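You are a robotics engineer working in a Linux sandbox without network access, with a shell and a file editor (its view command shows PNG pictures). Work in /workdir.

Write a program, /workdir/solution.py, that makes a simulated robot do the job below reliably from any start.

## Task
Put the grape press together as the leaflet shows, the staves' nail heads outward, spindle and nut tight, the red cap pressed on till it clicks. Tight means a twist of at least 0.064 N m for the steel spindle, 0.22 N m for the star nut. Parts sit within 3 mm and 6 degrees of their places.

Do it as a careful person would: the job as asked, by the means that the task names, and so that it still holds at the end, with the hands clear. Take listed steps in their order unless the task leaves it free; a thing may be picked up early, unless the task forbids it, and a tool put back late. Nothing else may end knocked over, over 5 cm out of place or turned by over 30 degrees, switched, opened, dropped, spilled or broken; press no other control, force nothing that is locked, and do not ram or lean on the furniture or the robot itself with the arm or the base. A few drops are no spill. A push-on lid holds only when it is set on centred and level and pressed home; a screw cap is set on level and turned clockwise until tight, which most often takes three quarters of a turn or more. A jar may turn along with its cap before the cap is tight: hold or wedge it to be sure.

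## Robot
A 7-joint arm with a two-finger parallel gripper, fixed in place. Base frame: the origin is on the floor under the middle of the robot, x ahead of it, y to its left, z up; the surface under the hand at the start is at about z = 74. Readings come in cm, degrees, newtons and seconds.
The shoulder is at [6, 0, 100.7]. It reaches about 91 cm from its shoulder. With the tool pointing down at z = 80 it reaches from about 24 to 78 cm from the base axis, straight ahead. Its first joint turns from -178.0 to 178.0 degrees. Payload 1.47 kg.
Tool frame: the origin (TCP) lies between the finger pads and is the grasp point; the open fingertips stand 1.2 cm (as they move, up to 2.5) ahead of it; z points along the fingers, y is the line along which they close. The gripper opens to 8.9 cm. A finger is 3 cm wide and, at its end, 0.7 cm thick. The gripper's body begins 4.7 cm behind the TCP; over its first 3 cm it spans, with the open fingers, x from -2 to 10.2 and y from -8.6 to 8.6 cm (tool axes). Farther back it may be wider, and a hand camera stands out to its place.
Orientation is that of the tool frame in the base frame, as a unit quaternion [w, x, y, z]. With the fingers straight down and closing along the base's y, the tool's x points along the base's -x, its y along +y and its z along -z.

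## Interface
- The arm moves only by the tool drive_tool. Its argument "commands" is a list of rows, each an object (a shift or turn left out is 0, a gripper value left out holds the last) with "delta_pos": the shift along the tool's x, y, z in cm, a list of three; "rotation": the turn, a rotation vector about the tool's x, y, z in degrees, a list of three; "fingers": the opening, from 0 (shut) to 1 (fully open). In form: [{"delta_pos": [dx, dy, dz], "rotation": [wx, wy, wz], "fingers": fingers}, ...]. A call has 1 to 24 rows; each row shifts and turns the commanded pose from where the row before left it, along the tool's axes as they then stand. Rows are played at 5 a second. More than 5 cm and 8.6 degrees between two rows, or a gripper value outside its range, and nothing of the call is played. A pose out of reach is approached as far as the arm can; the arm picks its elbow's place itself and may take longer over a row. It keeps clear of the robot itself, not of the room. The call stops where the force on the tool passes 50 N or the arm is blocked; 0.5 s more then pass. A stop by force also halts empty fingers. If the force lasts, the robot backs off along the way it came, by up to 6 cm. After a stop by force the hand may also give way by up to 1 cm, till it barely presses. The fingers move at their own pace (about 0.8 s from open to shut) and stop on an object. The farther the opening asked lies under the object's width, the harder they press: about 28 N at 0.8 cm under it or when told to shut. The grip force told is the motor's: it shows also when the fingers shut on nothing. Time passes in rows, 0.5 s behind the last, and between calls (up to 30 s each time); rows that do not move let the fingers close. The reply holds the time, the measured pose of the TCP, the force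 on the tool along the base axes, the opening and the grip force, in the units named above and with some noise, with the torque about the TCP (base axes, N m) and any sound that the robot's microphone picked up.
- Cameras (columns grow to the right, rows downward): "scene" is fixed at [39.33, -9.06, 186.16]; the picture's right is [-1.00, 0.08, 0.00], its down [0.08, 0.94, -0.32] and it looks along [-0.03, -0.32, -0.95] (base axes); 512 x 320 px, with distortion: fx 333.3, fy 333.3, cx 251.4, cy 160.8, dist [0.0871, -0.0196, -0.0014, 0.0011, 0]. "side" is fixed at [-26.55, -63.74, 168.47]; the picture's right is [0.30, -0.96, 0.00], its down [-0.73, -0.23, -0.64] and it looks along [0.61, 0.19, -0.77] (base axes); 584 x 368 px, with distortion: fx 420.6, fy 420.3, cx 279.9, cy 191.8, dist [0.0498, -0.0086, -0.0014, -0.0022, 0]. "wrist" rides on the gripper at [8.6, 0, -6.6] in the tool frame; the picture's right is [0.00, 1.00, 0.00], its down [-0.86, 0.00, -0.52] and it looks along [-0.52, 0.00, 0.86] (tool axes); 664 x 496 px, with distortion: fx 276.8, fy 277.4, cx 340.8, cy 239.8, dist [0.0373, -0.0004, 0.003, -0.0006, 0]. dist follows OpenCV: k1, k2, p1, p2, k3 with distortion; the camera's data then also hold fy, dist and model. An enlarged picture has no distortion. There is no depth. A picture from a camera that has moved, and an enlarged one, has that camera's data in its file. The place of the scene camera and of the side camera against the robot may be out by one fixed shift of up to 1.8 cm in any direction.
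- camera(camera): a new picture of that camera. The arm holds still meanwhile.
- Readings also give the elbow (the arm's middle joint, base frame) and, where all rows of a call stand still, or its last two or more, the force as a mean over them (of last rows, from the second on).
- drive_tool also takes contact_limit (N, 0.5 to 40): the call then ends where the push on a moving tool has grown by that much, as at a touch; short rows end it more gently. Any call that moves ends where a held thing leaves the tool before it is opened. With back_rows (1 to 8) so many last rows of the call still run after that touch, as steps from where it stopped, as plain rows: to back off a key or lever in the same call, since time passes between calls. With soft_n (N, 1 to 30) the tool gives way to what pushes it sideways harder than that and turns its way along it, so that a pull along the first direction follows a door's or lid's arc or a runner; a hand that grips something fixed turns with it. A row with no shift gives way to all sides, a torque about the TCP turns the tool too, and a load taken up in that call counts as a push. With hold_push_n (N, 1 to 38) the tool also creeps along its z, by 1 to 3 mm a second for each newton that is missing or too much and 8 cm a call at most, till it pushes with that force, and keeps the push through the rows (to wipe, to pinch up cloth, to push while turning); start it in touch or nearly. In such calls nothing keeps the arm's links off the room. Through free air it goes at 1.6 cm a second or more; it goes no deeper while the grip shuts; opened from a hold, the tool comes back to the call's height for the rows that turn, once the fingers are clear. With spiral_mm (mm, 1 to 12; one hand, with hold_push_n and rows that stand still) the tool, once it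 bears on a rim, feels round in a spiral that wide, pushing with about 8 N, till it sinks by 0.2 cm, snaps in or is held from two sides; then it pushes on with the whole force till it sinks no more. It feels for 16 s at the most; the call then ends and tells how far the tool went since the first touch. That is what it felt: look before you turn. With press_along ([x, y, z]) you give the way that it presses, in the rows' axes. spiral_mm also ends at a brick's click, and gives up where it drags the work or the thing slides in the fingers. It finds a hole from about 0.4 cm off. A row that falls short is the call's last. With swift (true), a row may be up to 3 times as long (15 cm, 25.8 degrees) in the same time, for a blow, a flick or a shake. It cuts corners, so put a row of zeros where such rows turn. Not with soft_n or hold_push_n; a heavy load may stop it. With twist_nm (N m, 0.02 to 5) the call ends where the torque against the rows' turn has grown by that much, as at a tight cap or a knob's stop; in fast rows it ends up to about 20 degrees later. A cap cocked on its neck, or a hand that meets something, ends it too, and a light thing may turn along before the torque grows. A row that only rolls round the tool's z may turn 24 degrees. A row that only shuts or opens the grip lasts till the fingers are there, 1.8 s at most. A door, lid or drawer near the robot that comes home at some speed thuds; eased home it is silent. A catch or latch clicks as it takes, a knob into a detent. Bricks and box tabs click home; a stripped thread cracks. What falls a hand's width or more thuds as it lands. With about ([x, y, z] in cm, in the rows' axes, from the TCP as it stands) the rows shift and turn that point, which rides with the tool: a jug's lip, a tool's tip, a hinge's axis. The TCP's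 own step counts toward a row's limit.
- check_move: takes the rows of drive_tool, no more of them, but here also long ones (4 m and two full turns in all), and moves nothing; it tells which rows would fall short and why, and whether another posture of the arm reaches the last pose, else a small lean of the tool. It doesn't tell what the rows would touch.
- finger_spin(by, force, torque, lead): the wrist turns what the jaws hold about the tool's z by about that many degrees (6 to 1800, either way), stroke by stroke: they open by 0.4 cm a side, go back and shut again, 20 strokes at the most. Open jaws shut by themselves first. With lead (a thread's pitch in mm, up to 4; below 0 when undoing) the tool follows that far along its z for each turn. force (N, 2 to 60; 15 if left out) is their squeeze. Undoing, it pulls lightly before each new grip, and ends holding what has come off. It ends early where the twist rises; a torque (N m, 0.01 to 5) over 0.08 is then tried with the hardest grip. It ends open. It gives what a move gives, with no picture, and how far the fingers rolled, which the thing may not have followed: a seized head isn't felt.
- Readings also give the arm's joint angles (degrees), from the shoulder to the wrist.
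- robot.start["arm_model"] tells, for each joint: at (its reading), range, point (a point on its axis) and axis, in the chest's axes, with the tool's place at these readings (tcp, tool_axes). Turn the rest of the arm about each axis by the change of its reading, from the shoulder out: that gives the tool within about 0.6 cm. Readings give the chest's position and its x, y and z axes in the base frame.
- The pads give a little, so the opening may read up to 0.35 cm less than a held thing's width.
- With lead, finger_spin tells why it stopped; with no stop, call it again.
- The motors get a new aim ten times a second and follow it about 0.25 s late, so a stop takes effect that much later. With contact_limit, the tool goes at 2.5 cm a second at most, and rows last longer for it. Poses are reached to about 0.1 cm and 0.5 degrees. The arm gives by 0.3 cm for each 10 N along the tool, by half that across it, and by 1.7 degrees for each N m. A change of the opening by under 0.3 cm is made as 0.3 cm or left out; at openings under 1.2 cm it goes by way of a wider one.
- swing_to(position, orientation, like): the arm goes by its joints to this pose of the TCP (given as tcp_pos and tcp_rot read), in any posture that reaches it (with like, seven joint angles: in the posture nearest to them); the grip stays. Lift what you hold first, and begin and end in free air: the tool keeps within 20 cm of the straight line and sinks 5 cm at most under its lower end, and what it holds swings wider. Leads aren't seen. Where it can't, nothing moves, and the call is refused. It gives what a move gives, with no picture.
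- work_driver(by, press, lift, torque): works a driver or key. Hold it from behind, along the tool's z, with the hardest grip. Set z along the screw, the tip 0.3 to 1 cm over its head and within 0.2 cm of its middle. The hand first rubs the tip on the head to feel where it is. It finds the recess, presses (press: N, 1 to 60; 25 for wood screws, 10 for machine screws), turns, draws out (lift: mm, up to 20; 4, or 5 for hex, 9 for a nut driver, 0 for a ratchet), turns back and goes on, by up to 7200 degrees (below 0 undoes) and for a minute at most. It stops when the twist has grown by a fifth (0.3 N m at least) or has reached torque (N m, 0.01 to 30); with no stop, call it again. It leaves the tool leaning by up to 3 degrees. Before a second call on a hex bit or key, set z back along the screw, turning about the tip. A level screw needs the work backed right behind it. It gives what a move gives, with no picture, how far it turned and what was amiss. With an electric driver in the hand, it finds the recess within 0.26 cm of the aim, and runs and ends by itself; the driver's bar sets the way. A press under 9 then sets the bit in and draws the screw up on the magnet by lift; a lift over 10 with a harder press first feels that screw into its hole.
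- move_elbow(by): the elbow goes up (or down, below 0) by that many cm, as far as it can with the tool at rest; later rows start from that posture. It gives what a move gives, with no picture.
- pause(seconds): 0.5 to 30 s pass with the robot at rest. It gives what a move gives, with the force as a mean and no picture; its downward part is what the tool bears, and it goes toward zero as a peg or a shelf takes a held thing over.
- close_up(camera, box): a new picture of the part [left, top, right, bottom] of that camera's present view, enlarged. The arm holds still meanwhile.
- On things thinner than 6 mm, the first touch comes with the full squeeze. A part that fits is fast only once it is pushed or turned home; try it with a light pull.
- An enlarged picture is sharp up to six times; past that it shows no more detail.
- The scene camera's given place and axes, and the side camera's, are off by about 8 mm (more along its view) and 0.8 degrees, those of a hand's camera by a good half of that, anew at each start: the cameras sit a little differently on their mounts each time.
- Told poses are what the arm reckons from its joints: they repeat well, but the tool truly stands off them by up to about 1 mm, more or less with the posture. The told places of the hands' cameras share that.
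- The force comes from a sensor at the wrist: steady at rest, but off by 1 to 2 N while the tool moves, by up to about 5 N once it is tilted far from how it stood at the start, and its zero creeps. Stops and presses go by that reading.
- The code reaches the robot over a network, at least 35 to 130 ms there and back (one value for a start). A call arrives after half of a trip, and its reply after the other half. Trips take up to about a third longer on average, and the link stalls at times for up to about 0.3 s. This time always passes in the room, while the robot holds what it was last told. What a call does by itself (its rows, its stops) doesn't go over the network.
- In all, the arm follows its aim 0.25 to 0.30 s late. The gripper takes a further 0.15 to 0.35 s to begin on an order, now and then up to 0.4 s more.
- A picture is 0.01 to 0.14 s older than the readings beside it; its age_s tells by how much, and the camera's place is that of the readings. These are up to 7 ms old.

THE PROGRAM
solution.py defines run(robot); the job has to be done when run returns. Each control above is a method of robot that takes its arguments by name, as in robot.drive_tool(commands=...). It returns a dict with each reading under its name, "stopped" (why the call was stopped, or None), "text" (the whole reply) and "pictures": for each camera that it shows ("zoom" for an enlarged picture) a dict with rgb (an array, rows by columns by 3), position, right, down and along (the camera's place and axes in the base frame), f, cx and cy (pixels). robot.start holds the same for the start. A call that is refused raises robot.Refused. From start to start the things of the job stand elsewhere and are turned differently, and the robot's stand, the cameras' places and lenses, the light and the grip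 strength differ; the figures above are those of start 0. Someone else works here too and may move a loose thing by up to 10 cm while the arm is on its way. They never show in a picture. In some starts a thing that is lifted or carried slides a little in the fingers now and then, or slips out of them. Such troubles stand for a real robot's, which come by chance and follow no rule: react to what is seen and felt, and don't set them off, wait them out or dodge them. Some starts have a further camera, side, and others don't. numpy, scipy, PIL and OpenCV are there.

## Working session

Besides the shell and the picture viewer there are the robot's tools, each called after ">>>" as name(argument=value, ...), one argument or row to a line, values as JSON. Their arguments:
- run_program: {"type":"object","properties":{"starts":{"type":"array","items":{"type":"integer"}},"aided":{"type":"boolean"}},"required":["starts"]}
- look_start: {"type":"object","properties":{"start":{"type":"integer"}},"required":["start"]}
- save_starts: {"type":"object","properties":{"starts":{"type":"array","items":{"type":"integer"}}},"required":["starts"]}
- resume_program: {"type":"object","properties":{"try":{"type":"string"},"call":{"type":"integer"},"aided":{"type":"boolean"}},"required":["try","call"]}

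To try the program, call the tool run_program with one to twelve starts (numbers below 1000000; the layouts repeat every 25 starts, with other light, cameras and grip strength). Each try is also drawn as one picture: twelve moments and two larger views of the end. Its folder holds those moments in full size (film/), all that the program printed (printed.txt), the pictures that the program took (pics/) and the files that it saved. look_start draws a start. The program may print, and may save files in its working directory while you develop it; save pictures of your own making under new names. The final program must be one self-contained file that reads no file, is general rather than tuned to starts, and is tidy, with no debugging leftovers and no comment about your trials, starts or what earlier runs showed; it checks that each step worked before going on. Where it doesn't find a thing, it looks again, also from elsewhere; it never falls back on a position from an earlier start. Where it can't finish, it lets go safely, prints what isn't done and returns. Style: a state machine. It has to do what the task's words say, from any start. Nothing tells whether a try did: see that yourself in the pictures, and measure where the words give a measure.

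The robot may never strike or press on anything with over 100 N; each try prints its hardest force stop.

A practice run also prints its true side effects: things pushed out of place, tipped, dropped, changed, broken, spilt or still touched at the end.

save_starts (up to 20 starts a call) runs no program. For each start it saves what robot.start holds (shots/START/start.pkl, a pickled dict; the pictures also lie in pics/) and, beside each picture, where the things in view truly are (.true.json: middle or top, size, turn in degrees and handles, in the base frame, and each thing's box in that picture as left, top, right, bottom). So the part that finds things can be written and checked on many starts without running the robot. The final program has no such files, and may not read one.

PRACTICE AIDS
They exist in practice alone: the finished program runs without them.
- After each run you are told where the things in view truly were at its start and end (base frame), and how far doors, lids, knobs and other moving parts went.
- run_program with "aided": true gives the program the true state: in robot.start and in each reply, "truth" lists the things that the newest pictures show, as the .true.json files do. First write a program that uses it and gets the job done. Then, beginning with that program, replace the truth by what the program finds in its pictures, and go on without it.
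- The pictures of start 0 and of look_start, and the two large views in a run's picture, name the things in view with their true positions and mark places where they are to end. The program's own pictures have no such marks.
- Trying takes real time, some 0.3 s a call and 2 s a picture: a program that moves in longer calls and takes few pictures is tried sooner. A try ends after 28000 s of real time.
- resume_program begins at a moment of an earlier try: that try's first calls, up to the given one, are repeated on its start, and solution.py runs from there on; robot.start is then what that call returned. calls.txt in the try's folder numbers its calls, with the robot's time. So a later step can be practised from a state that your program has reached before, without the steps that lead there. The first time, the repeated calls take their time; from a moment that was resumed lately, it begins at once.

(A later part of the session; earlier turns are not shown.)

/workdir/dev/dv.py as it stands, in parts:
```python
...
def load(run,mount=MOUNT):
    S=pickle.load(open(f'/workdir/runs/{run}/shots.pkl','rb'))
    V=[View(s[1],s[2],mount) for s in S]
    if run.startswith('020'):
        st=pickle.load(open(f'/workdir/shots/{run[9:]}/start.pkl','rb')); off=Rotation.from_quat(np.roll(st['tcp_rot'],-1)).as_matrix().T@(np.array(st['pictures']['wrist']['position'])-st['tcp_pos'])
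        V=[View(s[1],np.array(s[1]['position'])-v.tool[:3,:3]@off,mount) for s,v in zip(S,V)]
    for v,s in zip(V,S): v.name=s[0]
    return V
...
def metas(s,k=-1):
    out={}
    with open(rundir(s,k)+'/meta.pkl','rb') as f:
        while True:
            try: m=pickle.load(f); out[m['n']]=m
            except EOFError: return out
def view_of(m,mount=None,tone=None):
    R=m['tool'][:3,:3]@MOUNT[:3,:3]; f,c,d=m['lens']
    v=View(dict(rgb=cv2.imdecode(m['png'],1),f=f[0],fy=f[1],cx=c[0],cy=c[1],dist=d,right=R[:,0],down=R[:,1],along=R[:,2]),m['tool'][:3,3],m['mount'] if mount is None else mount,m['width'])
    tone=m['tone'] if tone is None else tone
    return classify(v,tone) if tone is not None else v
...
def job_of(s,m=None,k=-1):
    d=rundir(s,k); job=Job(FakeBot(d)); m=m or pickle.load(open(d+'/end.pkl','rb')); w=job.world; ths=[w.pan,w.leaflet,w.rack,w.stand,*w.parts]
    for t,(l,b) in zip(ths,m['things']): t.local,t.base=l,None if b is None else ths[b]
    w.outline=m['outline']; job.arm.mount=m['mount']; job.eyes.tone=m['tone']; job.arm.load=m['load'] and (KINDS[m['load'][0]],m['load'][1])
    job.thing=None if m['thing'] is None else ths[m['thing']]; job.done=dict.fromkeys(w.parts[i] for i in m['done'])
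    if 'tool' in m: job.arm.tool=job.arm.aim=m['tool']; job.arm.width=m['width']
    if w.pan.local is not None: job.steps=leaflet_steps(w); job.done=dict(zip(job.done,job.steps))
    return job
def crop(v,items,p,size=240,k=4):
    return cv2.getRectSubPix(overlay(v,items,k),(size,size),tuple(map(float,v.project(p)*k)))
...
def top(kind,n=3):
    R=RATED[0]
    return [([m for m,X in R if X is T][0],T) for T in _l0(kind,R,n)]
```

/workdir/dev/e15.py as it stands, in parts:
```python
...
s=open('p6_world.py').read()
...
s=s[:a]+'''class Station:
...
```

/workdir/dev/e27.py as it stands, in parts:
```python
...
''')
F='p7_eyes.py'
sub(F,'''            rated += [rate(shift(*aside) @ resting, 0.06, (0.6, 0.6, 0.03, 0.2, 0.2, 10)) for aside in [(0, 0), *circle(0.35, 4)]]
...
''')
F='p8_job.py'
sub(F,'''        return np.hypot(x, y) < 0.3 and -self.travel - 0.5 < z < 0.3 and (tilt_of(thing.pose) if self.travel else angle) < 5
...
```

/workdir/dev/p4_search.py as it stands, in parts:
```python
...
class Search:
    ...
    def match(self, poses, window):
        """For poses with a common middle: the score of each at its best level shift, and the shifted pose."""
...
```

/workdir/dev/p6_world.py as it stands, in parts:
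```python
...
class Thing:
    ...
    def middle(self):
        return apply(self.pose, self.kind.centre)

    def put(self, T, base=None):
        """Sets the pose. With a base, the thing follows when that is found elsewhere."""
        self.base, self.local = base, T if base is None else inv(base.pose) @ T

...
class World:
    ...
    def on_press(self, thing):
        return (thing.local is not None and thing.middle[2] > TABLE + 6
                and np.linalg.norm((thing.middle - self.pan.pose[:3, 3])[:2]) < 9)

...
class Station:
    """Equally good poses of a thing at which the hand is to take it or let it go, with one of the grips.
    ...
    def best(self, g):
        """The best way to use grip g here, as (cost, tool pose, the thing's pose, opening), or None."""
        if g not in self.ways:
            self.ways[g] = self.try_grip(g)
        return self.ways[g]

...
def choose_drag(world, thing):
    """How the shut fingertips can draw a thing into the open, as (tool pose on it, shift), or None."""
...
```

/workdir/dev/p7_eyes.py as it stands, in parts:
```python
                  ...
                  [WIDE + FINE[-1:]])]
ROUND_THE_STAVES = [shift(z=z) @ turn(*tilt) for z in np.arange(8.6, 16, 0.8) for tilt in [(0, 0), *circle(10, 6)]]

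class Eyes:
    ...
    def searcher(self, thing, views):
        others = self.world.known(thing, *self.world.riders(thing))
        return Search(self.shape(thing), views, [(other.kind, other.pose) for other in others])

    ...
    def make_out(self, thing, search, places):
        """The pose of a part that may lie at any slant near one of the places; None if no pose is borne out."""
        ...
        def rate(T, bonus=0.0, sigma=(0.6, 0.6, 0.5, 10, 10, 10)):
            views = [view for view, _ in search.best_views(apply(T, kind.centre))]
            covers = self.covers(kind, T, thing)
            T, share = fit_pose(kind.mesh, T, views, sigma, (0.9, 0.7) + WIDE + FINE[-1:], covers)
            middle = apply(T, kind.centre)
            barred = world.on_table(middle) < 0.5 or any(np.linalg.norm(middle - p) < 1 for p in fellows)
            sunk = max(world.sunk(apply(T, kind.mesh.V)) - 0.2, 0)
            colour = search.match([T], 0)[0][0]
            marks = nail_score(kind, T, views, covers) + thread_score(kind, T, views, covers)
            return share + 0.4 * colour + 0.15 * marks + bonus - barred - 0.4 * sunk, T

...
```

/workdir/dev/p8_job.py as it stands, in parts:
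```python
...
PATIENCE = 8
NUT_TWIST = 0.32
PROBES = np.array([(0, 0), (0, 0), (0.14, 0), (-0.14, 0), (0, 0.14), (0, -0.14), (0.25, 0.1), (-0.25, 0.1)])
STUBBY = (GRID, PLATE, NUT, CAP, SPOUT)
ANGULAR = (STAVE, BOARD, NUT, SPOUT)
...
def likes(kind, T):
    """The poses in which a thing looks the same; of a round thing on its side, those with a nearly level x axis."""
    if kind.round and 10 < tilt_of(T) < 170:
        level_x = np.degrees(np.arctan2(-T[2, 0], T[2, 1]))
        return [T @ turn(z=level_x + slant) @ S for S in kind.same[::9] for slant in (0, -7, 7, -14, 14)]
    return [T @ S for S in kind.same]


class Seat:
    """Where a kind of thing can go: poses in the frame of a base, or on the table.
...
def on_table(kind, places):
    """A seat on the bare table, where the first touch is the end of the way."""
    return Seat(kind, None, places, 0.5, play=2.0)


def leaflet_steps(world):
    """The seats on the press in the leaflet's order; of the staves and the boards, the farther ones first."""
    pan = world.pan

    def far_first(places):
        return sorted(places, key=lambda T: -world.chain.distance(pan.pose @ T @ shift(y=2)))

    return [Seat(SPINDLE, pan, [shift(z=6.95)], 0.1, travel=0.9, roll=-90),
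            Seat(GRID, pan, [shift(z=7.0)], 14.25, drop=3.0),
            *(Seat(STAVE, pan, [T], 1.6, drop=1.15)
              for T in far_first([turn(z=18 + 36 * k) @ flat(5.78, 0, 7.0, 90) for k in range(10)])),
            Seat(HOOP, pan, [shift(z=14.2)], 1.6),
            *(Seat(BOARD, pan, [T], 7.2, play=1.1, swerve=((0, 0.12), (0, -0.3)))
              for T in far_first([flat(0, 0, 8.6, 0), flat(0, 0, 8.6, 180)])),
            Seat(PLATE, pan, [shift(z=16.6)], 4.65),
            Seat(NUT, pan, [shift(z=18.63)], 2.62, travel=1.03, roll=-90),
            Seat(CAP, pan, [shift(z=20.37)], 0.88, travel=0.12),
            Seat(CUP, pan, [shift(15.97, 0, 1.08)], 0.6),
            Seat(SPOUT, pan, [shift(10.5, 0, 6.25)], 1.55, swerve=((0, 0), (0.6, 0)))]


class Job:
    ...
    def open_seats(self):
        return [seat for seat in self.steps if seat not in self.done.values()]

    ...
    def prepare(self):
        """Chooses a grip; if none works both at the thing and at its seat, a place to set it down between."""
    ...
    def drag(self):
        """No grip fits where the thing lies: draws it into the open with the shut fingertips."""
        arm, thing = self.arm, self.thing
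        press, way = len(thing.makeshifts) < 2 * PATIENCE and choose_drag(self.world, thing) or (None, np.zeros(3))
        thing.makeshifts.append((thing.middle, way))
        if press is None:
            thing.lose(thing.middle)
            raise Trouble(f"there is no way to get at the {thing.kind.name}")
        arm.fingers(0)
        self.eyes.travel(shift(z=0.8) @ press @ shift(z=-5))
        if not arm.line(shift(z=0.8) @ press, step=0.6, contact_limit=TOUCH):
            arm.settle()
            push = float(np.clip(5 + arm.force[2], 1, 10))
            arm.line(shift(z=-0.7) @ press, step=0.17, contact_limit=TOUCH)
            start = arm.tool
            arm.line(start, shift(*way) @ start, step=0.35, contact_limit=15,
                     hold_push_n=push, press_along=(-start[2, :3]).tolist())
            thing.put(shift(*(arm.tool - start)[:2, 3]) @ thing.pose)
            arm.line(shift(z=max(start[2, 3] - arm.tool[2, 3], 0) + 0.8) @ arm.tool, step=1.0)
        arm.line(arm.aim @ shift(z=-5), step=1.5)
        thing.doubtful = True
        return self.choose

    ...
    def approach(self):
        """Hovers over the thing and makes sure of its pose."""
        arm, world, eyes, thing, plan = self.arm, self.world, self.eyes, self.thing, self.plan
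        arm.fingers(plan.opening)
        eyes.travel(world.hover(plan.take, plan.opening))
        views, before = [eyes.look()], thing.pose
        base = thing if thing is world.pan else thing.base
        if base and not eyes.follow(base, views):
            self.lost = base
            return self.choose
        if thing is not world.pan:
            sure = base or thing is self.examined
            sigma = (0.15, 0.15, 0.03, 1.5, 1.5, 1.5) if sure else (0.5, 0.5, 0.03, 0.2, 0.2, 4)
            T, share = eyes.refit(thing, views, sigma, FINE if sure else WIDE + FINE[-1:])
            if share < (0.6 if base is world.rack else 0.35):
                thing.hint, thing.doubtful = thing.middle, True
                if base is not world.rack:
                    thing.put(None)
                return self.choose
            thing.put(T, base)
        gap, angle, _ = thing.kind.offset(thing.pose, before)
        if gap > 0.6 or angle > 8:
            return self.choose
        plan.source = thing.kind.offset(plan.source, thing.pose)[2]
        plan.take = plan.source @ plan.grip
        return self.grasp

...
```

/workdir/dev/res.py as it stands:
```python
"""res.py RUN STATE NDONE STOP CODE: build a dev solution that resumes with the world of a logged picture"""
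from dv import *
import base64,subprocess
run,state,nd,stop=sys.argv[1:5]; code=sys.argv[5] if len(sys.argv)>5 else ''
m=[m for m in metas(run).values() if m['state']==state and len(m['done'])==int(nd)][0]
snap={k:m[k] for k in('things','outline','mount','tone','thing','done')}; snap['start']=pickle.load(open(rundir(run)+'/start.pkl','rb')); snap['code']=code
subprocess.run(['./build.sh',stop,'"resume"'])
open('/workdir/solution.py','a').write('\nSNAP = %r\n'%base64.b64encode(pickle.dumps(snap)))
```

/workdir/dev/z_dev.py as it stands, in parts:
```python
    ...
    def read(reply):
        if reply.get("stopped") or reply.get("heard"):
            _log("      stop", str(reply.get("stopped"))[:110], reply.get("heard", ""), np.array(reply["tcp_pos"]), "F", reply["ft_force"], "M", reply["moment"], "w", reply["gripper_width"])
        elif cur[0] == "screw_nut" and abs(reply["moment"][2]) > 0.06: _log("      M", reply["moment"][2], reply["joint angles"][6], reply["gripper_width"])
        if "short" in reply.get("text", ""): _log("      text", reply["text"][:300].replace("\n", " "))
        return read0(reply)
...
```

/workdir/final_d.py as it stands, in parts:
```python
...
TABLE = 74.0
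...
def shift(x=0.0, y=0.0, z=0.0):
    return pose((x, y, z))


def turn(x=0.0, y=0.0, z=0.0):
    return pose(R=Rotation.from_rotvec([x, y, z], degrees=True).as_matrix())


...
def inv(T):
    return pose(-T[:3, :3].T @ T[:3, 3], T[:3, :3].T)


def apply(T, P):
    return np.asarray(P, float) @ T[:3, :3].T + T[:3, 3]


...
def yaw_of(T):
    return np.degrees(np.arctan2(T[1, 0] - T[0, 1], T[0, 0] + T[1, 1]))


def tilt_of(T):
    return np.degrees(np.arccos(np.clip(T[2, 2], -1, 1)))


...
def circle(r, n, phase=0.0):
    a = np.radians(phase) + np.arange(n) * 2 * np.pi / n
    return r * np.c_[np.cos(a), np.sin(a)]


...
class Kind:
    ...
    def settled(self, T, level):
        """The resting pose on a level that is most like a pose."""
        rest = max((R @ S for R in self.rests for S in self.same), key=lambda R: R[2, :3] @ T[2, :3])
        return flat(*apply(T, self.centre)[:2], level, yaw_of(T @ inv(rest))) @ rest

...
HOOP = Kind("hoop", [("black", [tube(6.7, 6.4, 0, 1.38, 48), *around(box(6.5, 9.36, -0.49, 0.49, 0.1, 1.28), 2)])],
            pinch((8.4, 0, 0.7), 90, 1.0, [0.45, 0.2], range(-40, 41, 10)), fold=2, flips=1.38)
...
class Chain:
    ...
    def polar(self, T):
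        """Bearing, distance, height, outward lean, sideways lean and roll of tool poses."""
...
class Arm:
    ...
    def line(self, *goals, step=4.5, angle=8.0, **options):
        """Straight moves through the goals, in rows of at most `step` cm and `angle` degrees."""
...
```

```bash
cd /workdir/dev && cat t82.py; sed -n 1,200p dv.py | head -120
```

```text
from dv import *
import time
ms=metas('053_start341')
ns=[n for n,m in ms.items() if m['state']=='examine' and len(m['done'])==12][:3]
for sel,lost in ((ns,False),([23,24],True),([25,26,27,28,29],True)):
    m=ms[ns[-1]]; job=job_of('053_start341',m); w=job.world; th=job.thing; p=th.middle
    if lost: th.put(None)
    vs=[view_of(ms[n]) for n in sel]
    t=time.time(); s=job.eyes.searcher(th,vs); T=job.eyes.make_out(th,s,[p]); print(T is not None,time.time()-t)
    for mer,U in top(HOOP): print(mer,apply(U,HOOP.centre),tilt_of(U),yaw_of(U),s.match([U],0)[0][0])
    U=top(HOOP)[0][1]
    if not lost: cv2.imwrite('/workdir/tmp/m.png',np.hstack([crop(v,[(HOOP.mesh,U)],p,640,2) for v in vs])[...,::-1])
import sys,pickle,os
D='/workdir/dev/'
for _f in sorted(os.listdir(D)):
    if _f[0]=='p' and _f[1].isdigit() and _f.endswith('.py'): exec(compile(open(D+_f).read(),D+_f,'exec'))
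from mont import mont
np.set_printoptions(precision=3,suppress=True,linewidth=200)
def load(run,mount=MOUNT):
    S=pickle.load(open(f'/workdir/runs/{run}/shots.pkl','rb'))
    V=[View(s[1],s[2],mount) for s in S]
    if run.startswith('020'):
        st=pickle.load(open(f'/workdir/shots/{run[9:]}/start.pkl','rb')); off=Rotation.from_quat(np.roll(st['tcp_rot'],-1)).as_matrix().T@(np.array(st['pictures']['wrist']['position'])-st['tcp_pos'])
        V=[View(s[1],np.array(s[1]['position'])-v.tool[:3,:3]@off,mount) for s,v in zip(S,V)]
    for v,s in zip(V,S): v.name=s[0]
    return V
def overlay(v,items,k=1,crop=None,covers=()):
    im=cv2.resize(v.rgb,None,fx=k,fy=k,interpolation=cv2.INTER_CUBIC)
    for mesh,T in items:
        t=Trace(v,mesh,inv(v.cam)@T,covers,most=1500)
        for u,a in zip(t.uv,t.along):
            p=(u+0.5)*k-0.5
            cv2.line(im,tuple(np.int32((p-a*k*0.7)*16)),tuple(np.int32((p+a*k*0.7)*16)),(0,255,255),1,cv2.LINE_AA,4)
    return im
def fit_shape(build,par,free,groups,mount_sigma=0,reaches=(.4,.3,.2,.12,.08,.05,.04,.04),verbose=True,psig=(1,1,0,0,0,5)):
    """groups: list of dict(views, T, name); build(name,par)->Mesh"""
    from scipy.optimize import least_squares
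    ng=len(groups); x=np.zeros(len(free)+6*ng+6)
    sig=np.r_[[0.3]*len(free),np.concatenate([g.get('sig',psig) for g in groups]),np.ones(6)*mount_sigma]
    fr=np.nonzero(sig)[0]
    def state(x):
        p=dict(par); p.update({k:par[k]+x[i] for i,k in enumerate(free)})
        out=[];cache={}
        for gi,g in enumerate(groups):
            if g['name'] not in cache: cache[g['name']]=build(g['name'],p)
            m=cache[g['name']]; T=g['T']@nudge(x[len(free)+6*gi:])
            for v in g['views']: out.append((v,m,inv(v.cam@nudge(x[-6:]))@T))
        return p,out
    for reach in reaches:
        tr=[Trace(*e,most=800).search(reach) for e in state(x)[1]]
        def err(x):
            o=[]
            for t,(v,m,T) in zip(tr,state(x)[1]):
                t.P=m.V[t.E[:,0]]*(1-t.t)+m.V[t.E[:,1]]*t.t; o.append(t.errors(T))
            return np.concatenate(o)
        e=err(x); J=np.stack([(err(x+1e-3*(np.arange(len(x))==i))-e)/1e-3 for i in fr],1)
        wt=np.concatenate([t.weight for t in tr]); wd=np.concatenate([np.full(len(t.weight),max(.8,t.reach/3)) for t in tr]); st=np.zeros(len(fr))
        for _ in range(6):
            w=.15*wt/(1+((e+J@st)/wd)**2)**2/wd**2
            H=J.T@(J*w[:,None])+np.diag(sig[fr]**-2.); st=-np.linalg.solve(H,J.T@(w*e)+x[fr]/sig[fr]**2)
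        x[fr]+=st
    sp=np.zeros(len(x)); sp[fr]=np.sqrt(np.diag(np.linalg.inv(H)))
    e=err(x); p=state(x)[0]
    if verbose:
        print('inl',np.mean((abs(e)<1.2)&(wt>0)),'med',np.median(abs(e[wt>0])))
        print({k:(round(float(p[k]),3),round(float(sp[i]),3)) for i,k in enumerate(free)})
    Ts=[g['T']@nudge(x[len(free)+6*gi:]) for gi,g in enumerate(groups)]
    if verbose:
        for T in Ts: print(T[:3,3],round(yaw_of(T),2),round(tilt_of(T),2))
        if mount_sigma: print('mount',x[-6:],sp[-6:])
    return p,Ts,x[-6:]
def ortho(v,T,x0,x1,y0,y1,res=40,grid=1):
    xs=np.arange(x0,x1,1/res); ys=np.arange(y1,y0,-1/res)
    P=np.dstack([*np.meshgrid(xs,ys),np.zeros((len(ys),len(xs)))])
    im=v.sample(v.rgb,v.project(apply(T,P))).copy()
    if grid:
        for x in np.arange(np.ceil(x0),x1,grid):
            for y in np.arange(np.ceil(y0),y1,grid):
                cv2.circle(im,(int((x-x0)*res),int((y1-y)*res)),2 if (x==0 or y==0) else 1,(0,255,255) if x%5 or y%5 else (255,255,0),-1)
    return im
def tri(obs):
    A=np.zeros((3,3));b=np.zeros(3)
    for v,uv in obs:
        d=unit(v.on_level([uv],0)[0]-v.cam[:3,3]); Pm=np.eye(3)-np.outer(d,d); A+=Pm;b+=Pm@v.cam[:3,3]
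    p=np.linalg.solve(A,b); return p,[np.round(v.project(p)-uv,1) for v,uv in obs]
import json
def truth(s):
    th=json.load(open(f'/workdir/shots/{s}/pics/000_scene.true.json'))['things']; o={}
    for t in th: o.setdefault(t['name'],[]).append(flat(*t['centre'][:2],74,t['yaw']))
    return o
import glob
KINDS={k.name:k for k in (PAN,RACK,STAND,SPINDLE,GRID,STAVE,HOOP,BOARD,PLATE,NUT,CAP,CUP,SPOUT)}
def rundir(s,k=-1):
    return '/workdir/runs/'+s if isinstance(s,str) else sorted(glob.glob(f'/workdir/runs/*_start{s}'))[k]
def metas(s,k=-1):
    out={}
    with open(rundir(s,k)+'/meta.pkl','rb') as f:
        while True:
            try: m=pickle.load(f); out[m['n']]=m
            except EOFError: return out
def view_of(m,mount=None,tone=None):
    R=m['tool'][:3,:3]@MOUNT[:3,:3]; f,c,d=m['lens']
    v=View(dict(rgb=cv2.imdecode(m['png'],1),f=f[0],fy=f[1],cx=c[0],cy=c[1],dist=d,right=R[:,0],down=R[:,1],along=R[:,2]),m['tool'][:3,3],m['mount'] if mount is None else mount,m['width'])
    tone=m['tone'] if tone is None else tone
    return classify(v,tone) if tone is not None else v
class FakeBot:
    Refused=ValueError
    def __init__(s,d): s.start=pickle.load(open(d+'/start.pkl','rb'))
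def job_of(s,m=None,k=-1):
    d=rundir(s,k); job=Job(FakeBot(d)); m=m or pickle.load(open(d+'/end.pkl','rb')); w=job.world; ths=[w.pan,w.leaflet,w.rack,w.stand,*w.parts]
    for t,(l,b) in zip(ths,m['things']): t.local,t.base=l,None if b is None else ths[b]
    w.outline=m['outline']; job.arm.mount=m['mount']; job.eyes.tone=m['tone']; job.arm.load=m['load'] and (KINDS[m['load'][0]],m['load'][1])
    job.thing=None if m['thing'] is None else ths[m['thing']]; job.done=dict.fromkeys(w.parts[i] for i in m['done'])
    if 'tool' in m: job.arm.tool=job.arm.aim=m['tool']; job.arm.width=m['width']
    if w.pan.local is not None: job.steps=leaflet_steps(w); job.done=dict(zip(job.done,job.steps))
    return job
def crop(v,items,p,size=240,k=4):
    return cv2.getRectSubPix(overlay(v,items,k),(size,size),tuple(map(float,v.project(p)*k)))
RATED=[]; _l0=leaders
def leaders(kind,rated,count):
    if isinstance(rated,list): RATED[:]=[rated]
    return _l0(kind,rated,count)
def top(kind,n=3):
    R=RATED[0]
    return [([m for m,X in R if X is T][0],T) for T in _l0(kind,R,n)]
```

```bash
cd /workdir/dev && cat > t83.py <<'E'
from dv import *
import time
run='054_start341'; ms=metas(run)
m=ms[21]; job=job_of(run,m); w=job.world; th=job.thing; p=th.middle
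vs=[view_of(ms[n]) for n in (19,20,21)]
t=time.time(); s=job.eyes.searcher(th,vs); T=job.eyes.make_out(th,s,[p]); print(T is not None,time.time()-t)
for mer,U in top(HOOP): print(mer,apply(U,HOOP.centre),tilt_of(U),yaw_of(U),s.match([U],0)[0][0])
U=top(HOOP)[0][1]; pickle.dump(U,open('/workdir/tmp/U.pkl','wb'))
cv2.imwrite('/workdir/tmp/m.png',np.hstack([crop(v,[(HOOP.mesh,U)],p,640,2) for v in vs])[...,::-1])
E
python t83.py
```

```text
True 43.62324595451355
1.064603520337723 [66.24   4.55  86.895] 18.052000918908266 -87.80895275230006 0.4565446674823761
0.8459392848215894 [65.758  4.398 84.799] 14.03257939855985 -89.46649229046383 0.23154738545417786
0.8128139115487918 [ 61.099   3.874 103.485] 29.855263432897186 -176.82287349411433 -0.013237657025456429
```

View /workdir/tmp/m.png

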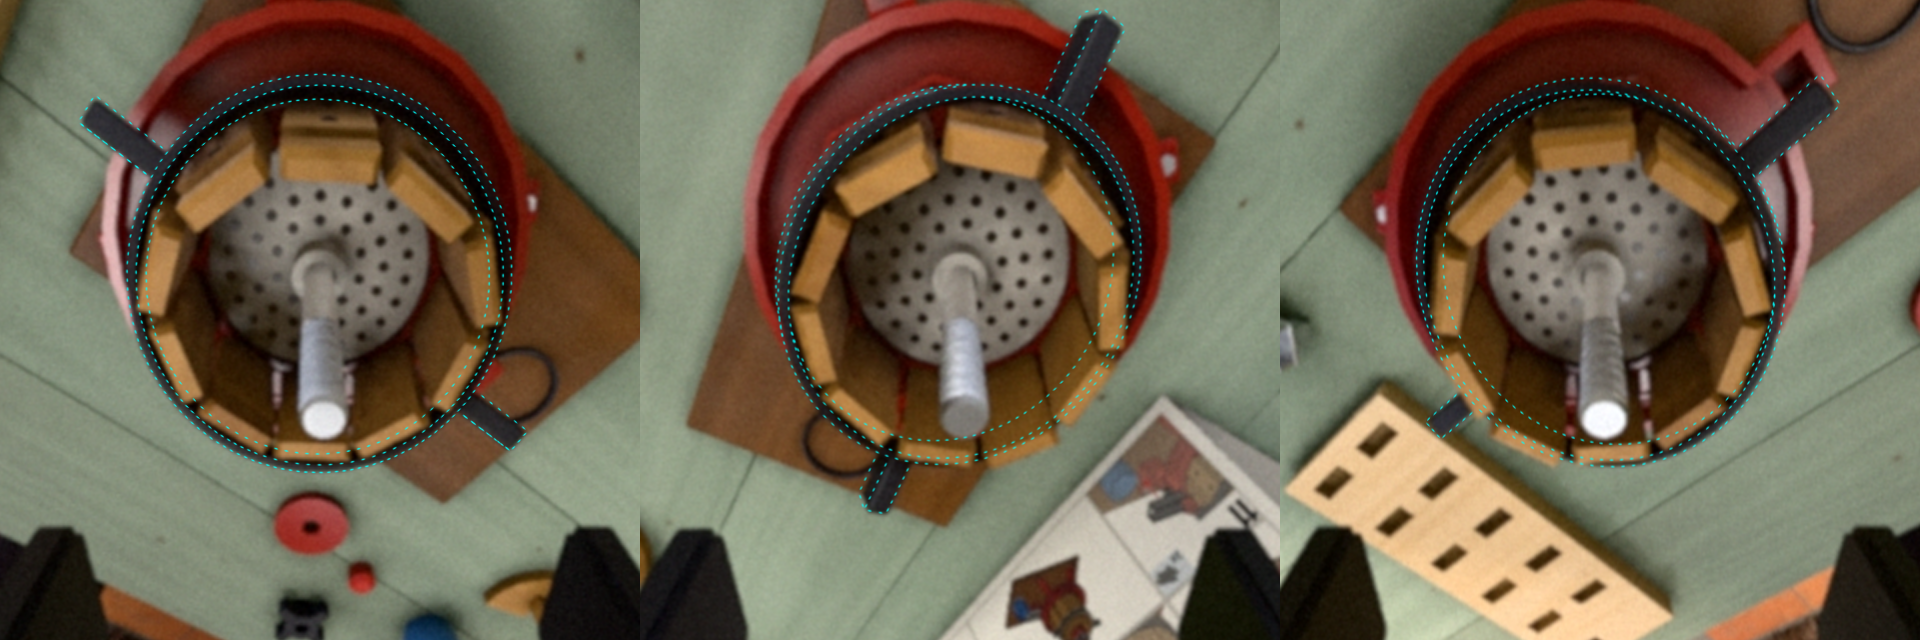

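```bash
cd /workdir/dev && cat > t84.py <<'E'
from dv import *
import time
run='054_start341'; ms=metas(run)
m=ms[21]; job=job_of(run,m); w=job.world; th=job.thing
U=pickle.load(open('/workdir/tmp/U.pkl','rb')); th.put(U); th.doubtful=False
print(inv(w.pan.pose)@U)
src=Station(w,th,likes(HOOP,U),HOOP.grips)
for g,(G,wd,c) in enumerate(HOOP.grips):
    b=src.best(g)
    if b: print(g,c,b[0],w.chain.polar(b[1]).round(),b[3], b[1][:3,3])
print('n',len(HOOP.grips), np.isfinite(src.bounds).any(1).sum())
job.seat=job.open_seats()[0]; print(job.seat.kind.name)
t=time.time(); print(job.prepare().__name__, time.time()-t, job.seat.base and job.seat.base.kind.name)
if job.plan: print(w.chain.polar(job.plan.take).round(), w.chain.polar(job.plan.leave).round())
E
python t84.py; sed -n 1,317p p4_search.py | grep -n "def \|class "
```

```text
[[ 0.987 -0.    -0.158 -0.056]
 [ 0.043  0.963  0.267  0.141]
 [ 0.152 -0.27   0.951 12.239]
 [ 0.     0.     0.     1.   ]]
92 1.4 2.1094996683999616 [ 12.  62.  88. -13.  14. -77.] 2.6 [66.329 13.345 87.726]
95 1.9 2.1449820276710305 [ 12.  62.  88. -13.  14. -77.] 2.6 [66.396 13.299 87.963]
n 108 108
hoop
approach 2.0821287631988525 pan
[ 12.  62.  88. -13.  14. -77.] [ 12.  61.  91.   4.  20. -79.]
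8:def ramp(x, a, b):
12:def log_colours(view):
16:def table_tone(views):
23:def classify(view, tone):
43:def plane_grid(middle, half, scale, z):
49:def table_outline(views):
62:def find_leaflet(views, pan, bearing):
82:class Search:
88:    def __init__(self, kind, views, known=()):
103:    def seeds(self, height):
120:    def best_views(self, middle):
124:        def merit(pair):
131:    def match(self, poses, window):
160:    def around(self, place, rests, window):
172:    def spun(self, T):
178:    def hull(self, place, half, cell, ground):
196:    def anyhow(self, place, window, ground, count):
203:        def score(spins, middles):
225:def leaders(kind, rated, count):
234:def fit_pose(mesh, T, views, sigma, reaches, covers=(), frame=None):
249:def cross_share(mesh, T, view):
257:def in_sight(P, view, covers):
265:def colour_share(kind, T, view, covers=()):
271:def nail_score(kind, T, views, covers):
283:def thread_score(kind, T, views, covers):
295:def calibrate(views, pan):
309:    def errors(x):
```

```bash
cd /workdir/dev && cat p5_arm.py; sed -n 82,247p p4_search.py
```

```text
# ---------------------------------------------------------------- the arm

FULL_OPENING = 8.9
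STRAIGHT_WRIST = 23  # from this outward lean on, a sideways lean would swing the wrist round


class Trouble(Exception):
    """A step did not go as planned."""


class Dropped(Trouble):
    """The thing in the hand has left it."""


def wrist_angle(span):
    """The angle, in radians, between the forearm and the line to the shoulder, when that line is so long."""
    return np.arccos(np.clip((span ** 2 + 35.1 ** 2 - 29.8 ** 2) / (2 * span * 35.1), -1, 1))


class Chain:
    """The arm's joints: where they put the tool, and which angles reach a pose."""

    def __init__(self, start):
        model = start["arm_model"]
        chest = pose(start["chest position"], np.array(start["chest axes"]).T)
        self.zero, self.range = np.array(model["at"]), np.array(model["range"])
        self.points = apply(chest, model["point"])
        self.axes = unit(np.array(model["axis"]) @ chest[:3, :3].T)
        self.tool = chest @ pose(model["tcp"], Rotation.from_matrix(np.array(model["tool_axes"]).T).as_matrix())
        self.shoulder = self.points[0]

    def forward(self, Q):
        """Tool poses, joint places and joint axes for rows of joint angles."""
        T, step = np.tile(np.eye(4), (2, len(Q), 1, 1))
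        places, axes = [], []
        for point, axis, angle in zip(self.points, self.axes, np.radians(Q - self.zero).T):
            places.append(T[:, :3, :3] @ point + T[:, :3, 3])
            axes.append(T[:, :3, :3] @ axis)
            step[:, :3, :3] = Rotation.from_rotvec(angle[:, None] * axis).as_matrix()
            step[:, :3, 3] = point - step[:, :3, :3] @ point
            T = T @ step
        return T @ self.tool, np.stack(places, 1), np.stack(axes, 1)

    def polar(self, T):
        """Bearing, distance, height, outward lean, sideways lean and roll of tool poses."""
        d = T[..., :2, 3] - self.shoulder[:2]
        c, s = np.moveaxis(unit(d), -1, 0)[..., None]
        out, side, up = c * T[..., 0, :3] + s * T[..., 1, :3], c * T[..., 1, :3] - s * T[..., 0, :3], T[..., 2, :3]
        lean = unit(np.stack([out[..., 2], side[..., 2]], -1)) * np.degrees(np.arccos(np.clip(-up[..., 2:], -1, 1)))
        roll = np.degrees(np.arctan2(side[..., 0] + out[..., 1], side[..., 1] - out[..., 0]))
        return np.stack([np.degrees(np.arctan2(d[..., 1], d[..., 0])), np.linalg.norm(d, axis=-1), T[..., 2, 3],
                         lean[..., 0], lean[..., 1], wrap(roll + 180)], -1)

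    def from_polar(self, bearing, distance, height, outward=0.0, sideways=0.0, roll=0.0):
        return (flat(*self.shoulder[:2], height, bearing) @ shift(distance)
                @ turn(sideways, -outward) @ DOWN @ turn(z=roll - 180))

    def distance(self, T):
        return np.linalg.norm(T[..., :2, 3] - self.shoulder[:2], axis=-1)

    def wrist(self, T):
        """Where the forearm ends, from the shoulder, when the arm stretches least."""
        z = T[..., :3, 2]
        W = T[..., :3, 3] - 24.67 * z - self.shoulder
        return W - 7.6 * unit(W - (W * z).sum(-1, keepdims=True) * z)

    def spare(self, T):
        """How much reach is left at tool poses."""
        span = np.linalg.norm(self.wrist(T), axis=-1)
        return np.minimum(64.5 - span, span - 20)

    def bend(self, T):
        """About how far the wrist is bent down from straight at tool poses, with the elbow up."""
        W = self.wrist(T)
        span = np.linalg.norm(W, axis=-1)
        slope = np.degrees(np.arccos(-W[..., 2] / span) - wrist_angle(span))
        return slope - 11 - self.polar(T)[..., 3]

    def forearm(self, T):
        """A frame at the forearm's end, its z towards the raised elbow, and the forearm's box in it."""
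        z = T[:3, 2]
        neck = T[:3, 3] - 24.67 * z - self.shoulder
        side = unit(np.cross((0, 0, 1), neck))
        offset = under = unit(np.cross(side, z))
        for _ in range(2):
            W = neck + 7.6 * offset
            up = unit(Rotation.from_rotvec(side * wrist_angle(np.linalg.norm(W))).apply(-W))
            across = up - (up @ z) * z
            offset = unit(across * np.sign(across @ under) + 0.1 * under)
        side = unit(np.cross(up, np.cross(side, up)))
        return pose(W + self.shoulder, np.c_[np.cross(side, up), side, up]), np.array([(-6, 6, -7, 7, -5, 30)])

    def solve(self, goals):
        """Joint angles for tool poses, elbow up, and whether each is reached with room to spare."""
        goals = np.array(goals)
        Q = np.array([(p[0], p[1] - 40, 0, 200 - 1.8 * p[1], 0, 60 - p[3], p[5]) for p in map(self.polar, goals)])
        Q[:, 3] = np.maximum(Q[:, 3], 65)
        for _ in range(40):
            T, places, axes = self.forward(Q)
            turned = Rotation.from_matrix(goals[:, :3, :3] @ T[:, :3, :3].transpose(0, 2, 1)).as_rotvec()
            error = np.c_[(goals[:, :3, 3] - T[:, :3, 3]) / 30, turned][..., None]
            Jt = np.concatenate([np.cross(axes, T[:, None, :3, 3] - places) / 30, axes], 2)
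            J = Jt.transpose(0, 2, 1)
            Ji = Jt @ np.linalg.inv(J @ Jt + 2e-4 * np.eye(6))
            ease = -np.radians(Q * (0, 0, 0.3, 0, 0.1, 0, 0))[..., None]
            step = (Ji @ (error - J @ ease) + ease)[..., 0]
            Q += np.degrees(step) * np.minimum(1, 0.35 / np.maximum(np.abs(step).max(1, keepdims=True), 1e-9))
            Q[:, 3] = np.maximum(Q[:, 3], 27)
        within = ((Q > self.range[:, 0] + 8) & (Q < self.range[:, 1] - 8)).all(1)
        return Q, within & (np.linalg.norm(error[..., 0], axis=1) < 0.004)


class Arm:
    """The robot's controls, with the commanded pose (aim), the last readings and the load, as (kind, pose in the hand).

    `excess` is how much higher the readings put the tool than it truly stands.
    """

    def __init__(self, robot):
        self.robot, self.chain, self.mount = robot, Chain(robot.start), MOUNT
        self.heard, self.load, self.excess = [], None, 0.0
        self.read(robot.start)
        self.aim = self.tool

    def read(self, reply):
        self.reply = reply
        axes = Rotation.from_quat(np.roll(reply["tcp_rot"], -1)).as_matrix()
        self.tool = shift(z=-self.excess) @ pose(reply["tcp_pos"], axes)
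        self.force = np.array(reply.get("mean force", reply["ft_force"]), float)
        self.twist, self.width = reply["moment"][2], reply["gripper_width"]
        self.joints = np.array(reply["joint angles"])
        if reply.get("heard"):
            self.heard.append(str(reply["heard"]))
        stopped = reply.get("stopped")
        if self.load and stopped and "left the tool" in stopped:
            self.load, self.aim = None, self.tool
            raise Dropped("it slipped out of the fingers")
        return stopped

    def heard_click(self):
        return any("snap" in sound or "click" in sound for sound in self.heard)

    def follow(self, poses, **options):
        """Plays one row for each pose. Returns why the robot stopped early, or None."""
        for first in range(0, len(poses), 24):
            part = [self.aim] + list(poses[first:first + 24])
            steps = [inv(a) @ b for a, b in zip(part, part[1:])]
            rows = [{"delta_pos": s[:3, 3].tolist(), "rotation": rotvec(s).tolist()} for s in steps]
            stopped = self.read(self.robot.drive_tool(commands=rows, **options))
            miss = inv(part[-1]) @ self.tool
            free = not stopped and "hold_push_n" not in options and np.linalg.norm(self.force) < 15
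            if free and (np.linalg.norm(miss[:3, 3]) > 2.5 or np.linalg.norm(rotvec(miss)) > 12):
                self.aim = self.tool
                raise Trouble("the arm fell short of its aim")
            self.aim = self.tool if stopped or "hold_push_n" in options else part[-1]
            if stopped:
                return stopped
        return None

    def line(self, *goals, step=4.5, angle=8.0, **options):
        """Straight moves through the goals, in rows of at most `step` cm and `angle` degrees."""
        poses = [self.aim]
        for goal in goals:
            start = poses[-1]
            way, spin = goal[:3, 3] - start[:3, 3], rotvec(inv(start) @ goal)
            n = int(np.ceil(max(np.linalg.norm(way) / step, np.linalg.norm(spin) / angle, 1e-6)))
            poses += [shift(*(way * k / n)) @ start @ turn(*(spin * k / n)) for k in range(1, n + 1)]
        return self.follow(poses[1:], **options)

    def roll(self, by, angle=22.5, sink=0.0, **options):
        n = int(np.ceil(abs(by) / angle))
        return self.follow([self.aim @ flat(0, 0, sink * k / n, by * k / n) for k in range(1, n + 1)], **options)

    def rest(self, rows=2, **options):
        return self.follow([self.aim] * rows, **options)

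    def back_off(self):
        """Goes a little straight up, as far as the reach allows."""
        self.line(shift(z=np.clip(2 * self.chain.spare(self.tool), 0, 3)) @ self.tool, step=1.0)

    def fingers(self, width):
        self.read(self.robot.drive_tool(commands=[{"fingers": float(np.clip(width / FULL_OPENING, 0, 1))}]))

    def raise_elbow(self):
        if abs(self.joints[2]) > 25:
            self.read(self.robot.move_elbow(by=20))

    def twisted(self):
        """Whether the elbow or the wrist has swung round into a posture that is not planned for."""
        return abs(self.joints[2]) > 70 or abs(self.joints[4]) > 115

    def untwist(self):
        """Takes up the usual posture again, high over the table, where shoulder and wrist turn freely."""
        high = self.chain.from_polar(self.chain.polar(self.aim)[0], 62, TABLE + 37, 53)
        rows = int((high[2, 3] - self.aim[2, 3]) / 4)
        if rows > 0:
            self.read(self.robot.drive_tool(commands=[{"delta_pos": (4 * self.aim[2, :3]).tolist()}] * rows))
            self.aim = self.tool
        try:
            self.swing(high, self.joints)
        except self.robot.Refused:
            self.line(high)
        self.swing(high, self.chain.solve([high])[0][0])

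    def swing(self, goal, like):
        quaternion = np.roll(Rotation.from_matrix(goal[:3, :3]).as_quat(), 1).tolist()
        self.read(self.robot.swing_to(position=goal[:3, 3].tolist(), orientation=quaternion, like=like.tolist()))
        self.aim = self.tool

    def settle(self):
        """Lets the arm come to rest in free air, and counts further moves from where it really is."""
        self.rest(1)
        self.aim = self.tool

    def picture(self):
        self.settle()
        return View(self.robot.camera(camera="wrist")["pictures"]["wrist"], self.tool[:3, 3], self.mount, self.width)


class Search:
    """Looks for one kind of thing in pictures by matching its silhouette to the pixels of its colour.

    Things in `known`, as (kind, pose), are blanked out; of the pan and the rack, only what shows that colour.
    """

    def __init__(self, kind, views, known=()):
        self.kind, self.views = kind, views
        self.scale = float(np.clip(28 / kind.radius, 1.5, 7))
        self.free = []
        for view in views:
            taken = np.zeros((view.h, view.w), np.uint8)
            for other, T in sorted(known, key=lambda entry: entry[0] in (PAN, RACK)):
                nearer = taken.copy()
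                for _, mesh in other.skins[::-1]:
                    skin = view.silhouette(mesh, T) > nearer
                    nearer |= skin
                    if other not in (PAN, RACK) or view.colours[kind.colour][skin].sum() > 0.4 * skin.sum():
                        taken |= skin
            self.free.append(view.colours["free"] * (cv2.dilate(taken, np.ones((5, 5), np.uint8)) == 0))

    def seeds(self, height):
        """Middles of patches of the thing's colour on a level, strongest first."""
        found = []
        for view, free in zip(self.views, self.free):
            small = cv2.resize(view.colours[self.kind.colour] * free, None, fx=0.25, fy=0.25,
                               interpolation=cv2.INTER_AREA)
            size = 0.1 * min(self.kind.radius, 12) * view.f[0] / (view.cam[2, 3] - height)
            blurred = cv2.GaussianBlur(small, (0, 0), max(size, 0.8))
            rows, cols = np.nonzero((blurred == ndimage.maximum_filter(blurred, 5)) & (blurred > 0.05))
            if len(rows):
                found += zip(blurred[rows, cols], view.on_level(np.c_[cols, rows] * 4 + 1.5, height))
        seeds = []
        for _, p in sorted(found, key=lambda f: -f[0]):
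            if all(np.linalg.norm(p - q) > 0.5 * self.kind.radius + 0.5 for q in seeds):
                seeds.append(p)
        return seeds

    def best_views(self, middle):
        """The three pictures, with their free pixels, that show a place best."""
        patch = plane_grid(middle, 4, 4 / self.kind.radius, middle[2])

        def merit(pair):
            uv = pair[0].project(patch)
            shown = (pair[0].sample(pair[1], uv) * pair[0].inside(uv)).mean()
            return shown ** 2 / np.linalg.norm(pair[0].cam[:3, 3] - middle)

        return sorted(zip(self.views, self.free), key=merit)[-3:]

    def match(self, poses, window):
        """For poses with a common middle: the score of each at its best level shift, and the shifted pose."""
        middle, scale = apply(poses[0], self.kind.centre), self.scale
        half, slack = int((1.5 * self.kind.radius + 1) * scale), int(window * scale)
        grid = plane_grid(middle, half + slack, scale, middle[2])
        band = cv2.getStructuringElement(cv2.MORPH_ELLIPSE, (11, 11))
        gain, seen = np.zeros((2, len(poses), 2 * slack + 1, 2 * slack + 1), np.float32)
        for view, free in self.best_views(middle):
            uv, eye = view.project(grid), view.cam[:3, 3]
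            visible = view.sample(free, uv) * view.inside(uv)
            evidence = [view.sample(view.colours[colour], uv) * visible for colour, _ in self.kind.skins]
            for k, T in enumerate(poses):
                covered = np.zeros((2 * half + 1,) * 2, np.uint8)
                for (_, mesh), plane in zip(self.kind.skins[::-1], evidence[::-1]):
                    rays = apply(T, mesh.V) - eye
                    P = eye + rays * (middle[2] - eye[2]) / np.minimum(rays[:, 2:], -1)
                    mask = fill((P - middle)[:, :2] * scale + half, mesh, apply(inv(T), eye), covered.shape) > covered
                    covered |= mask
                    ring = cv2.dilate(mask.astype(np.uint8), band) > covered
                    kernel = (mask / max(mask.sum(), 1) - ring / max(ring.sum(), 1)).astype(np.float32)
                    gain[k] += cv2.matchTemplate(plane, kernel, cv2.TM_CCORR)
                    seen[k] += cv2.matchTemplate(visible, np.maximum(kernel, 0), cv2.TM_CCORR)
        scores = gain / np.maximum(seen, 0.8 * len(self.kind.skins))
        found = []
        for T, score in zip(poses, scores):
            row, col = np.unravel_index(score.argmax(), score.shape)
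            found.append((float(score.max()), shift((col - slack) / scale, (row - slack) / scale) @ T))
        return found

    def around(self, place, rests, window):
        """The best ways of lying near a place on a level, best first, as (score, pose)."""
        found = []
        for rest in rests:
            spins = [0] if self.kind.round and tilt_of(rest) % 179 < 1 else range(0, 360, 12)
            tried = sorted(self.match([flat(*place, a) @ rest for a in spins], window), key=lambda f: -f[0])
            for _, T in tried[:1] + [f for f in tried if self.kind.offset(f[1], tried[0][1])[1] > 60][:1]:
                middle, angles = apply(T, self.kind.centre), (-8, -4, 0, 4, 8) if len(spins) > 1 else (0,)
                near = [shift(*middle) @ turn(z=a) @ shift(*-middle) @ T for a in angles]
                found.append(max(self.match(near, 0.15 * self.kind.radius + 0.3), key=lambda f: f[0]))
        return sorted(found, key=lambda f: -f[0])

    def spun(self, T):
        """The hoop's pose, turned about its axis until its handles match best; any other thing's pose as it is."""
        if self.kind is not HOOP:
            return T
        return max(self.match([T @ turn(z=a) for a in range(0, 180, 2)], 0), key=lambda f: f[0])[1]

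    def hull(self, place, half, cell, ground):
        """A block of cells about a place: near 1 where all pictures show the thing's colour, -1 under the ground."""
        corner, size = np.array([place[0] - half, place[1] - half, TABLE - 3 * cell]), int(2 * half / cell) + 1
        ground = ground[(np.abs(ground - place)[:, :2] < half).all(1)]
        heights = np.full((size, size), TABLE)
        np.maximum.at(heights, tuple(np.int32((ground - corner)[:, :2] / cell).T), ground[:, 2])
        heights = ndimage.grey_erosion(ndimage.grey_closing(heights, 3), 3).reshape(-1, 1)
        layers = int((heights.max() - TABLE + 2 * self.kind.radius) / cell) + 4
        P = corner + cell * (np.moveaxis(np.indices((size, size, layers)), 0, -1).reshape(size * size, layers, 3) + 0.5)
        evidence = []
        for view, free in self.best_views(place):
            uv = view.project(P)
            colour = cv2.dilate(view.colours[self.kind.colour], np.ones((3, 3), np.uint8))
            shown = colour * free + (0.5 + 0.3 * colour) * (1 - free)
            evidence.append(np.where(view.inside(uv), view.sample(shown, uv), 0.5))
        cells = np.where(P[..., 2] < heights - 0.3, -1, np.mean(evidence, 0) ** 2)
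        return np.pad(cells.reshape(size, size, layers), 1), corner - cell

    def anyhow(self, place, window, ground, count):
        """Different poses at any slant near a place that keep best within the hull, found by trial and improvement."""
        kind, random = self.kind, np.random.default_rng(0)
        cell = (kind.radius + window) / 36
        hull, corner = self.hull(place, kind.radius + window, cell, ground)
        dots = kind.dots[random.permutation(len(kind.dots))[:100]] - kind.centre

        def score(spins, middles):
            cells = np.int32((dots @ spins.inv().as_matrix() + middles[:, None] - corner) / cell)
            return hull[tuple(np.moveaxis(cells.clip(0, np.array(hull.shape) - 1), -1, 0))].mean(1)

        odds = np.maximum(hull, 0).ravel() ** 4 + 1e-12
        starts = np.unravel_index(random.choice(hull.size, 6000, p=odds / odds.sum()), hull.shape)
        spins = Rotation.from_quat(random.normal(size=(6000, 4)))
        middles = corner + cell * np.transpose(starts) - spins.apply(random.choice(dots, 6000))
        scores = score(spins, middles)
        for number, step in zip(np.geomspace(1200, 150, 120).astype(int), np.geomspace(0.3, 0.025, 120)):
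            best = np.argsort(-scores)[:number]
            spins, middles, scores = spins[best], middles[best], scores[best]
            turned = Rotation.from_rotvec(random.normal(0, step, (number, 3))) * spins
            shifted = middles + random.normal(0, 0.4 * step * kind.radius, (number, 3))
            tried = score(turned, shifted)
            better = tried > scores
            spins = Rotation.from_quat(np.where(better[:, None], turned.as_quat(), spins.as_quat()))
            middles[better], scores[better] = shifted[better], tried[better]
        poses = [pose(middle, spin) @ shift(*-kind.centre) for middle, spin in zip(middles, spins.as_matrix())]
        return leaders(kind, zip(scores, poses), count)


def leaders(kind, rated, count):
    """Of (merit, pose) pairs, the best poses that differ clearly from each other."""
    poses = []
    for _, T in sorted(rated, key=lambda f: -f[0]):
        if len(poses) < count and all(gap > 1.0 or angle > 20 for gap, angle, _ in (kind.offset(T, U) for U in poses)):
            poses.append(T)
    return poses


def fit_pose(mesh, T, views, sigma, reaches, covers=(), frame=None):
    """Refines a pose by the edges in the pictures. Covers, as (mesh, pose), may hide some of them.

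    Sigma is in the axes of `frame`, or in the base axes about the thing's middle.
    Returns the pose and the share of its edges that the pictures bear out.
    """
    frame = shift(*apply(T, mesh.centre())) if frame is None else frame
    local = inv(frame) @ T
    eyes = [inv(view.cam) for view in views]
    hiding = [[(other, eye @ U) for other, U in [(view.hand, view.tool), *covers]] for view, eye in zip(views, eyes)]
    x, shares = fit_edges(sigma, lambda y: [(view, mesh, eye @ frame @ nudge(y) @ local, hidden)
                                            for view, eye, hidden in zip(views, eyes, hiding)], reaches)
    return frame @ nudge(x) @ local, float(np.mean(sorted(shares)[len(shares) // 2:]))
```

```bash
cd /workdir/dev && python - <<'E'
import re
def sub(f,a,b):
    s=open(f).read(); assert s.count(a)==1,(f,a,s.count(a)); open(f,'w').write(s.replace(a,b))
sub('p7_eyes.py',"ROUND_THE_STAVES = [shift(z=z) @ turn(*tilt) for z in np.arange(8.6, 16, 0.8) for tilt in [(0, 0), *circle(10, 6)]]",
"ROUND_THE_STAVES = [shift(z=z) @ turn(*tilt) for z in np.arange(8.6, 16, 0.7)\n                    for tilt in [(0, 0), *circle(9, 6), *circle(18, 12)]]")
sub('p7_eyes.py',"            barred = world.on_table(middle) < 0.5 or any(np.linalg.norm(middle - p) < 1 for p in fellows)\n",
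"            barred = (world.on_table(middle) < 0.5 or middle[2] > TABLE + 23\n                      or any(np.linalg.norm(middle - p) < 1 for p in fellows))\n")
sub('p8_job.py',"""        press, way = len(thing.makeshifts) < 2 * PATIENCE and choose_drag(self.world, thing) or (None, np.zeros(3))
""","""        free = len(thing.makeshifts) < 2 * PATIENCE and not (thing.kind is HOOP and self.world.on_press(thing))
        press, way = free and choose_drag(self.world, thing) or (None, np.zeros(3))
""")
sub('p8_job.py',"""        thing.put(None)
        self.examined = None
        if arm.line(shift(z=2) @ arm.aim, step=0.7, contact_limit=15):
""","""        jammed = thing is world.hoop and world.on_press(thing) and thing.middle[2] < TABLE + SHOULDERS
        thing.put(None)
        self.examined = None
        if jammed:  # slanting round the staves, it would take them along
            arm.line(HOOP.settled(plan.source, TABLE + SHOULDERS) @ plan.grip, step=0.3, angle=2.0, contact_limit=15)
        if arm.line(shift(z=2) @ arm.aim, step=0.7, contact_limit=15):
""")
sub('p8_job.py',"NUT_TWIST = 0.32\n","NUT_TWIST = 0.32\nSHOULDERS = 14.2  # the height at which the staves bear the hoop\n")
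sub('p8_job.py',"Seat(HOOP, pan, [shift(z=14.2)], 1.6)","Seat(HOOP, pan, [shift(z=SHOULDERS)], 1.6)")
E
cat > t85.py <<'E'
from dv import *
import time,sys
run,k=sys.argv[1],int(sys.argv[2]); ms=metas(run)
ns=[n for n,m in ms.items() if m['state']=='examine' and len(m['done'])==12][:3]
m=ms[ns[-1]]; job=job_of(run,m); w=job.world; th=job.thing; p=th.middle
rng=np.random.default_rng(k); w.pan.put(shift(*rng.normal(0,.04,2))@w.pan.pose)
vs=[view_of(ms[n]) for n in ns]
t=time.time(); s=job.eyes.searcher(th,vs); T=job.eyes.make_out(th,s,[p])
mer,U=top(HOOP)[0]; th.put(U); th.doubtful=False
job.seat=job.open_seats()[0]; st=job.prepare().__name__
print(run,k,round(time.time()-t),round(mer,2),apply(U,HOOP.centre),round(tilt_of(U),1),round(yaw_of(U),1),st, job.plan and w.chain.polar(job.plan.take).round(), HOOP.settled(U,TABLE+SHOULDERS)[:3,3])
E
nproc; for k in 1 2 3; do for r in 053_start341 054_start341; do OMP_NUM_THREADS=1 python t85.py $r $k & done; done; wait
```

```text
2
053_start341 1 230 1.05 [66.249  4.563 86.903] 18.4 -87.9 approach [ 12.  62.  88. -13.  14. -77.] [66.249  4.563 88.2  ]
053_start341 3 230 1.05 [66.239  4.556 86.884] 17.8 -87.9 approach [ 12.  62.  88. -13.  14. -77.] [66.239  4.556 88.2  ]
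054_start341 2 231 1.06 [66.244  4.555 86.895] 18.4 -87.8 approach [ 12.  62.  88. -13.  14. -77.] [66.244  4.555 88.2  ]
054_start341 3 231 1.07 [66.24   4.547 86.89 ] 18.0 -87.8 approach [ 12.  62.  88. -13.  14. -77.] [66.24   4.547 88.2  ]
053_start341 2 231 1.06 [66.249  4.561 86.907] 18.5 -87.9 approach [ 12.  62.  88. -13.  14. -77.] [66.249  4.561 88.2  ]
054_start341 1 231 1.06 [66.244  4.555 86.894] 18.3 -87.8 approach [ 12.  62.  88. -13.  14. -77.] [66.244  4.555 88.2  ]
```

```bash
cd /workdir/dev && python res.py 051_start341 approach 13 15 "job.review_due=True"
```

```text
2596 ../solution.py
```

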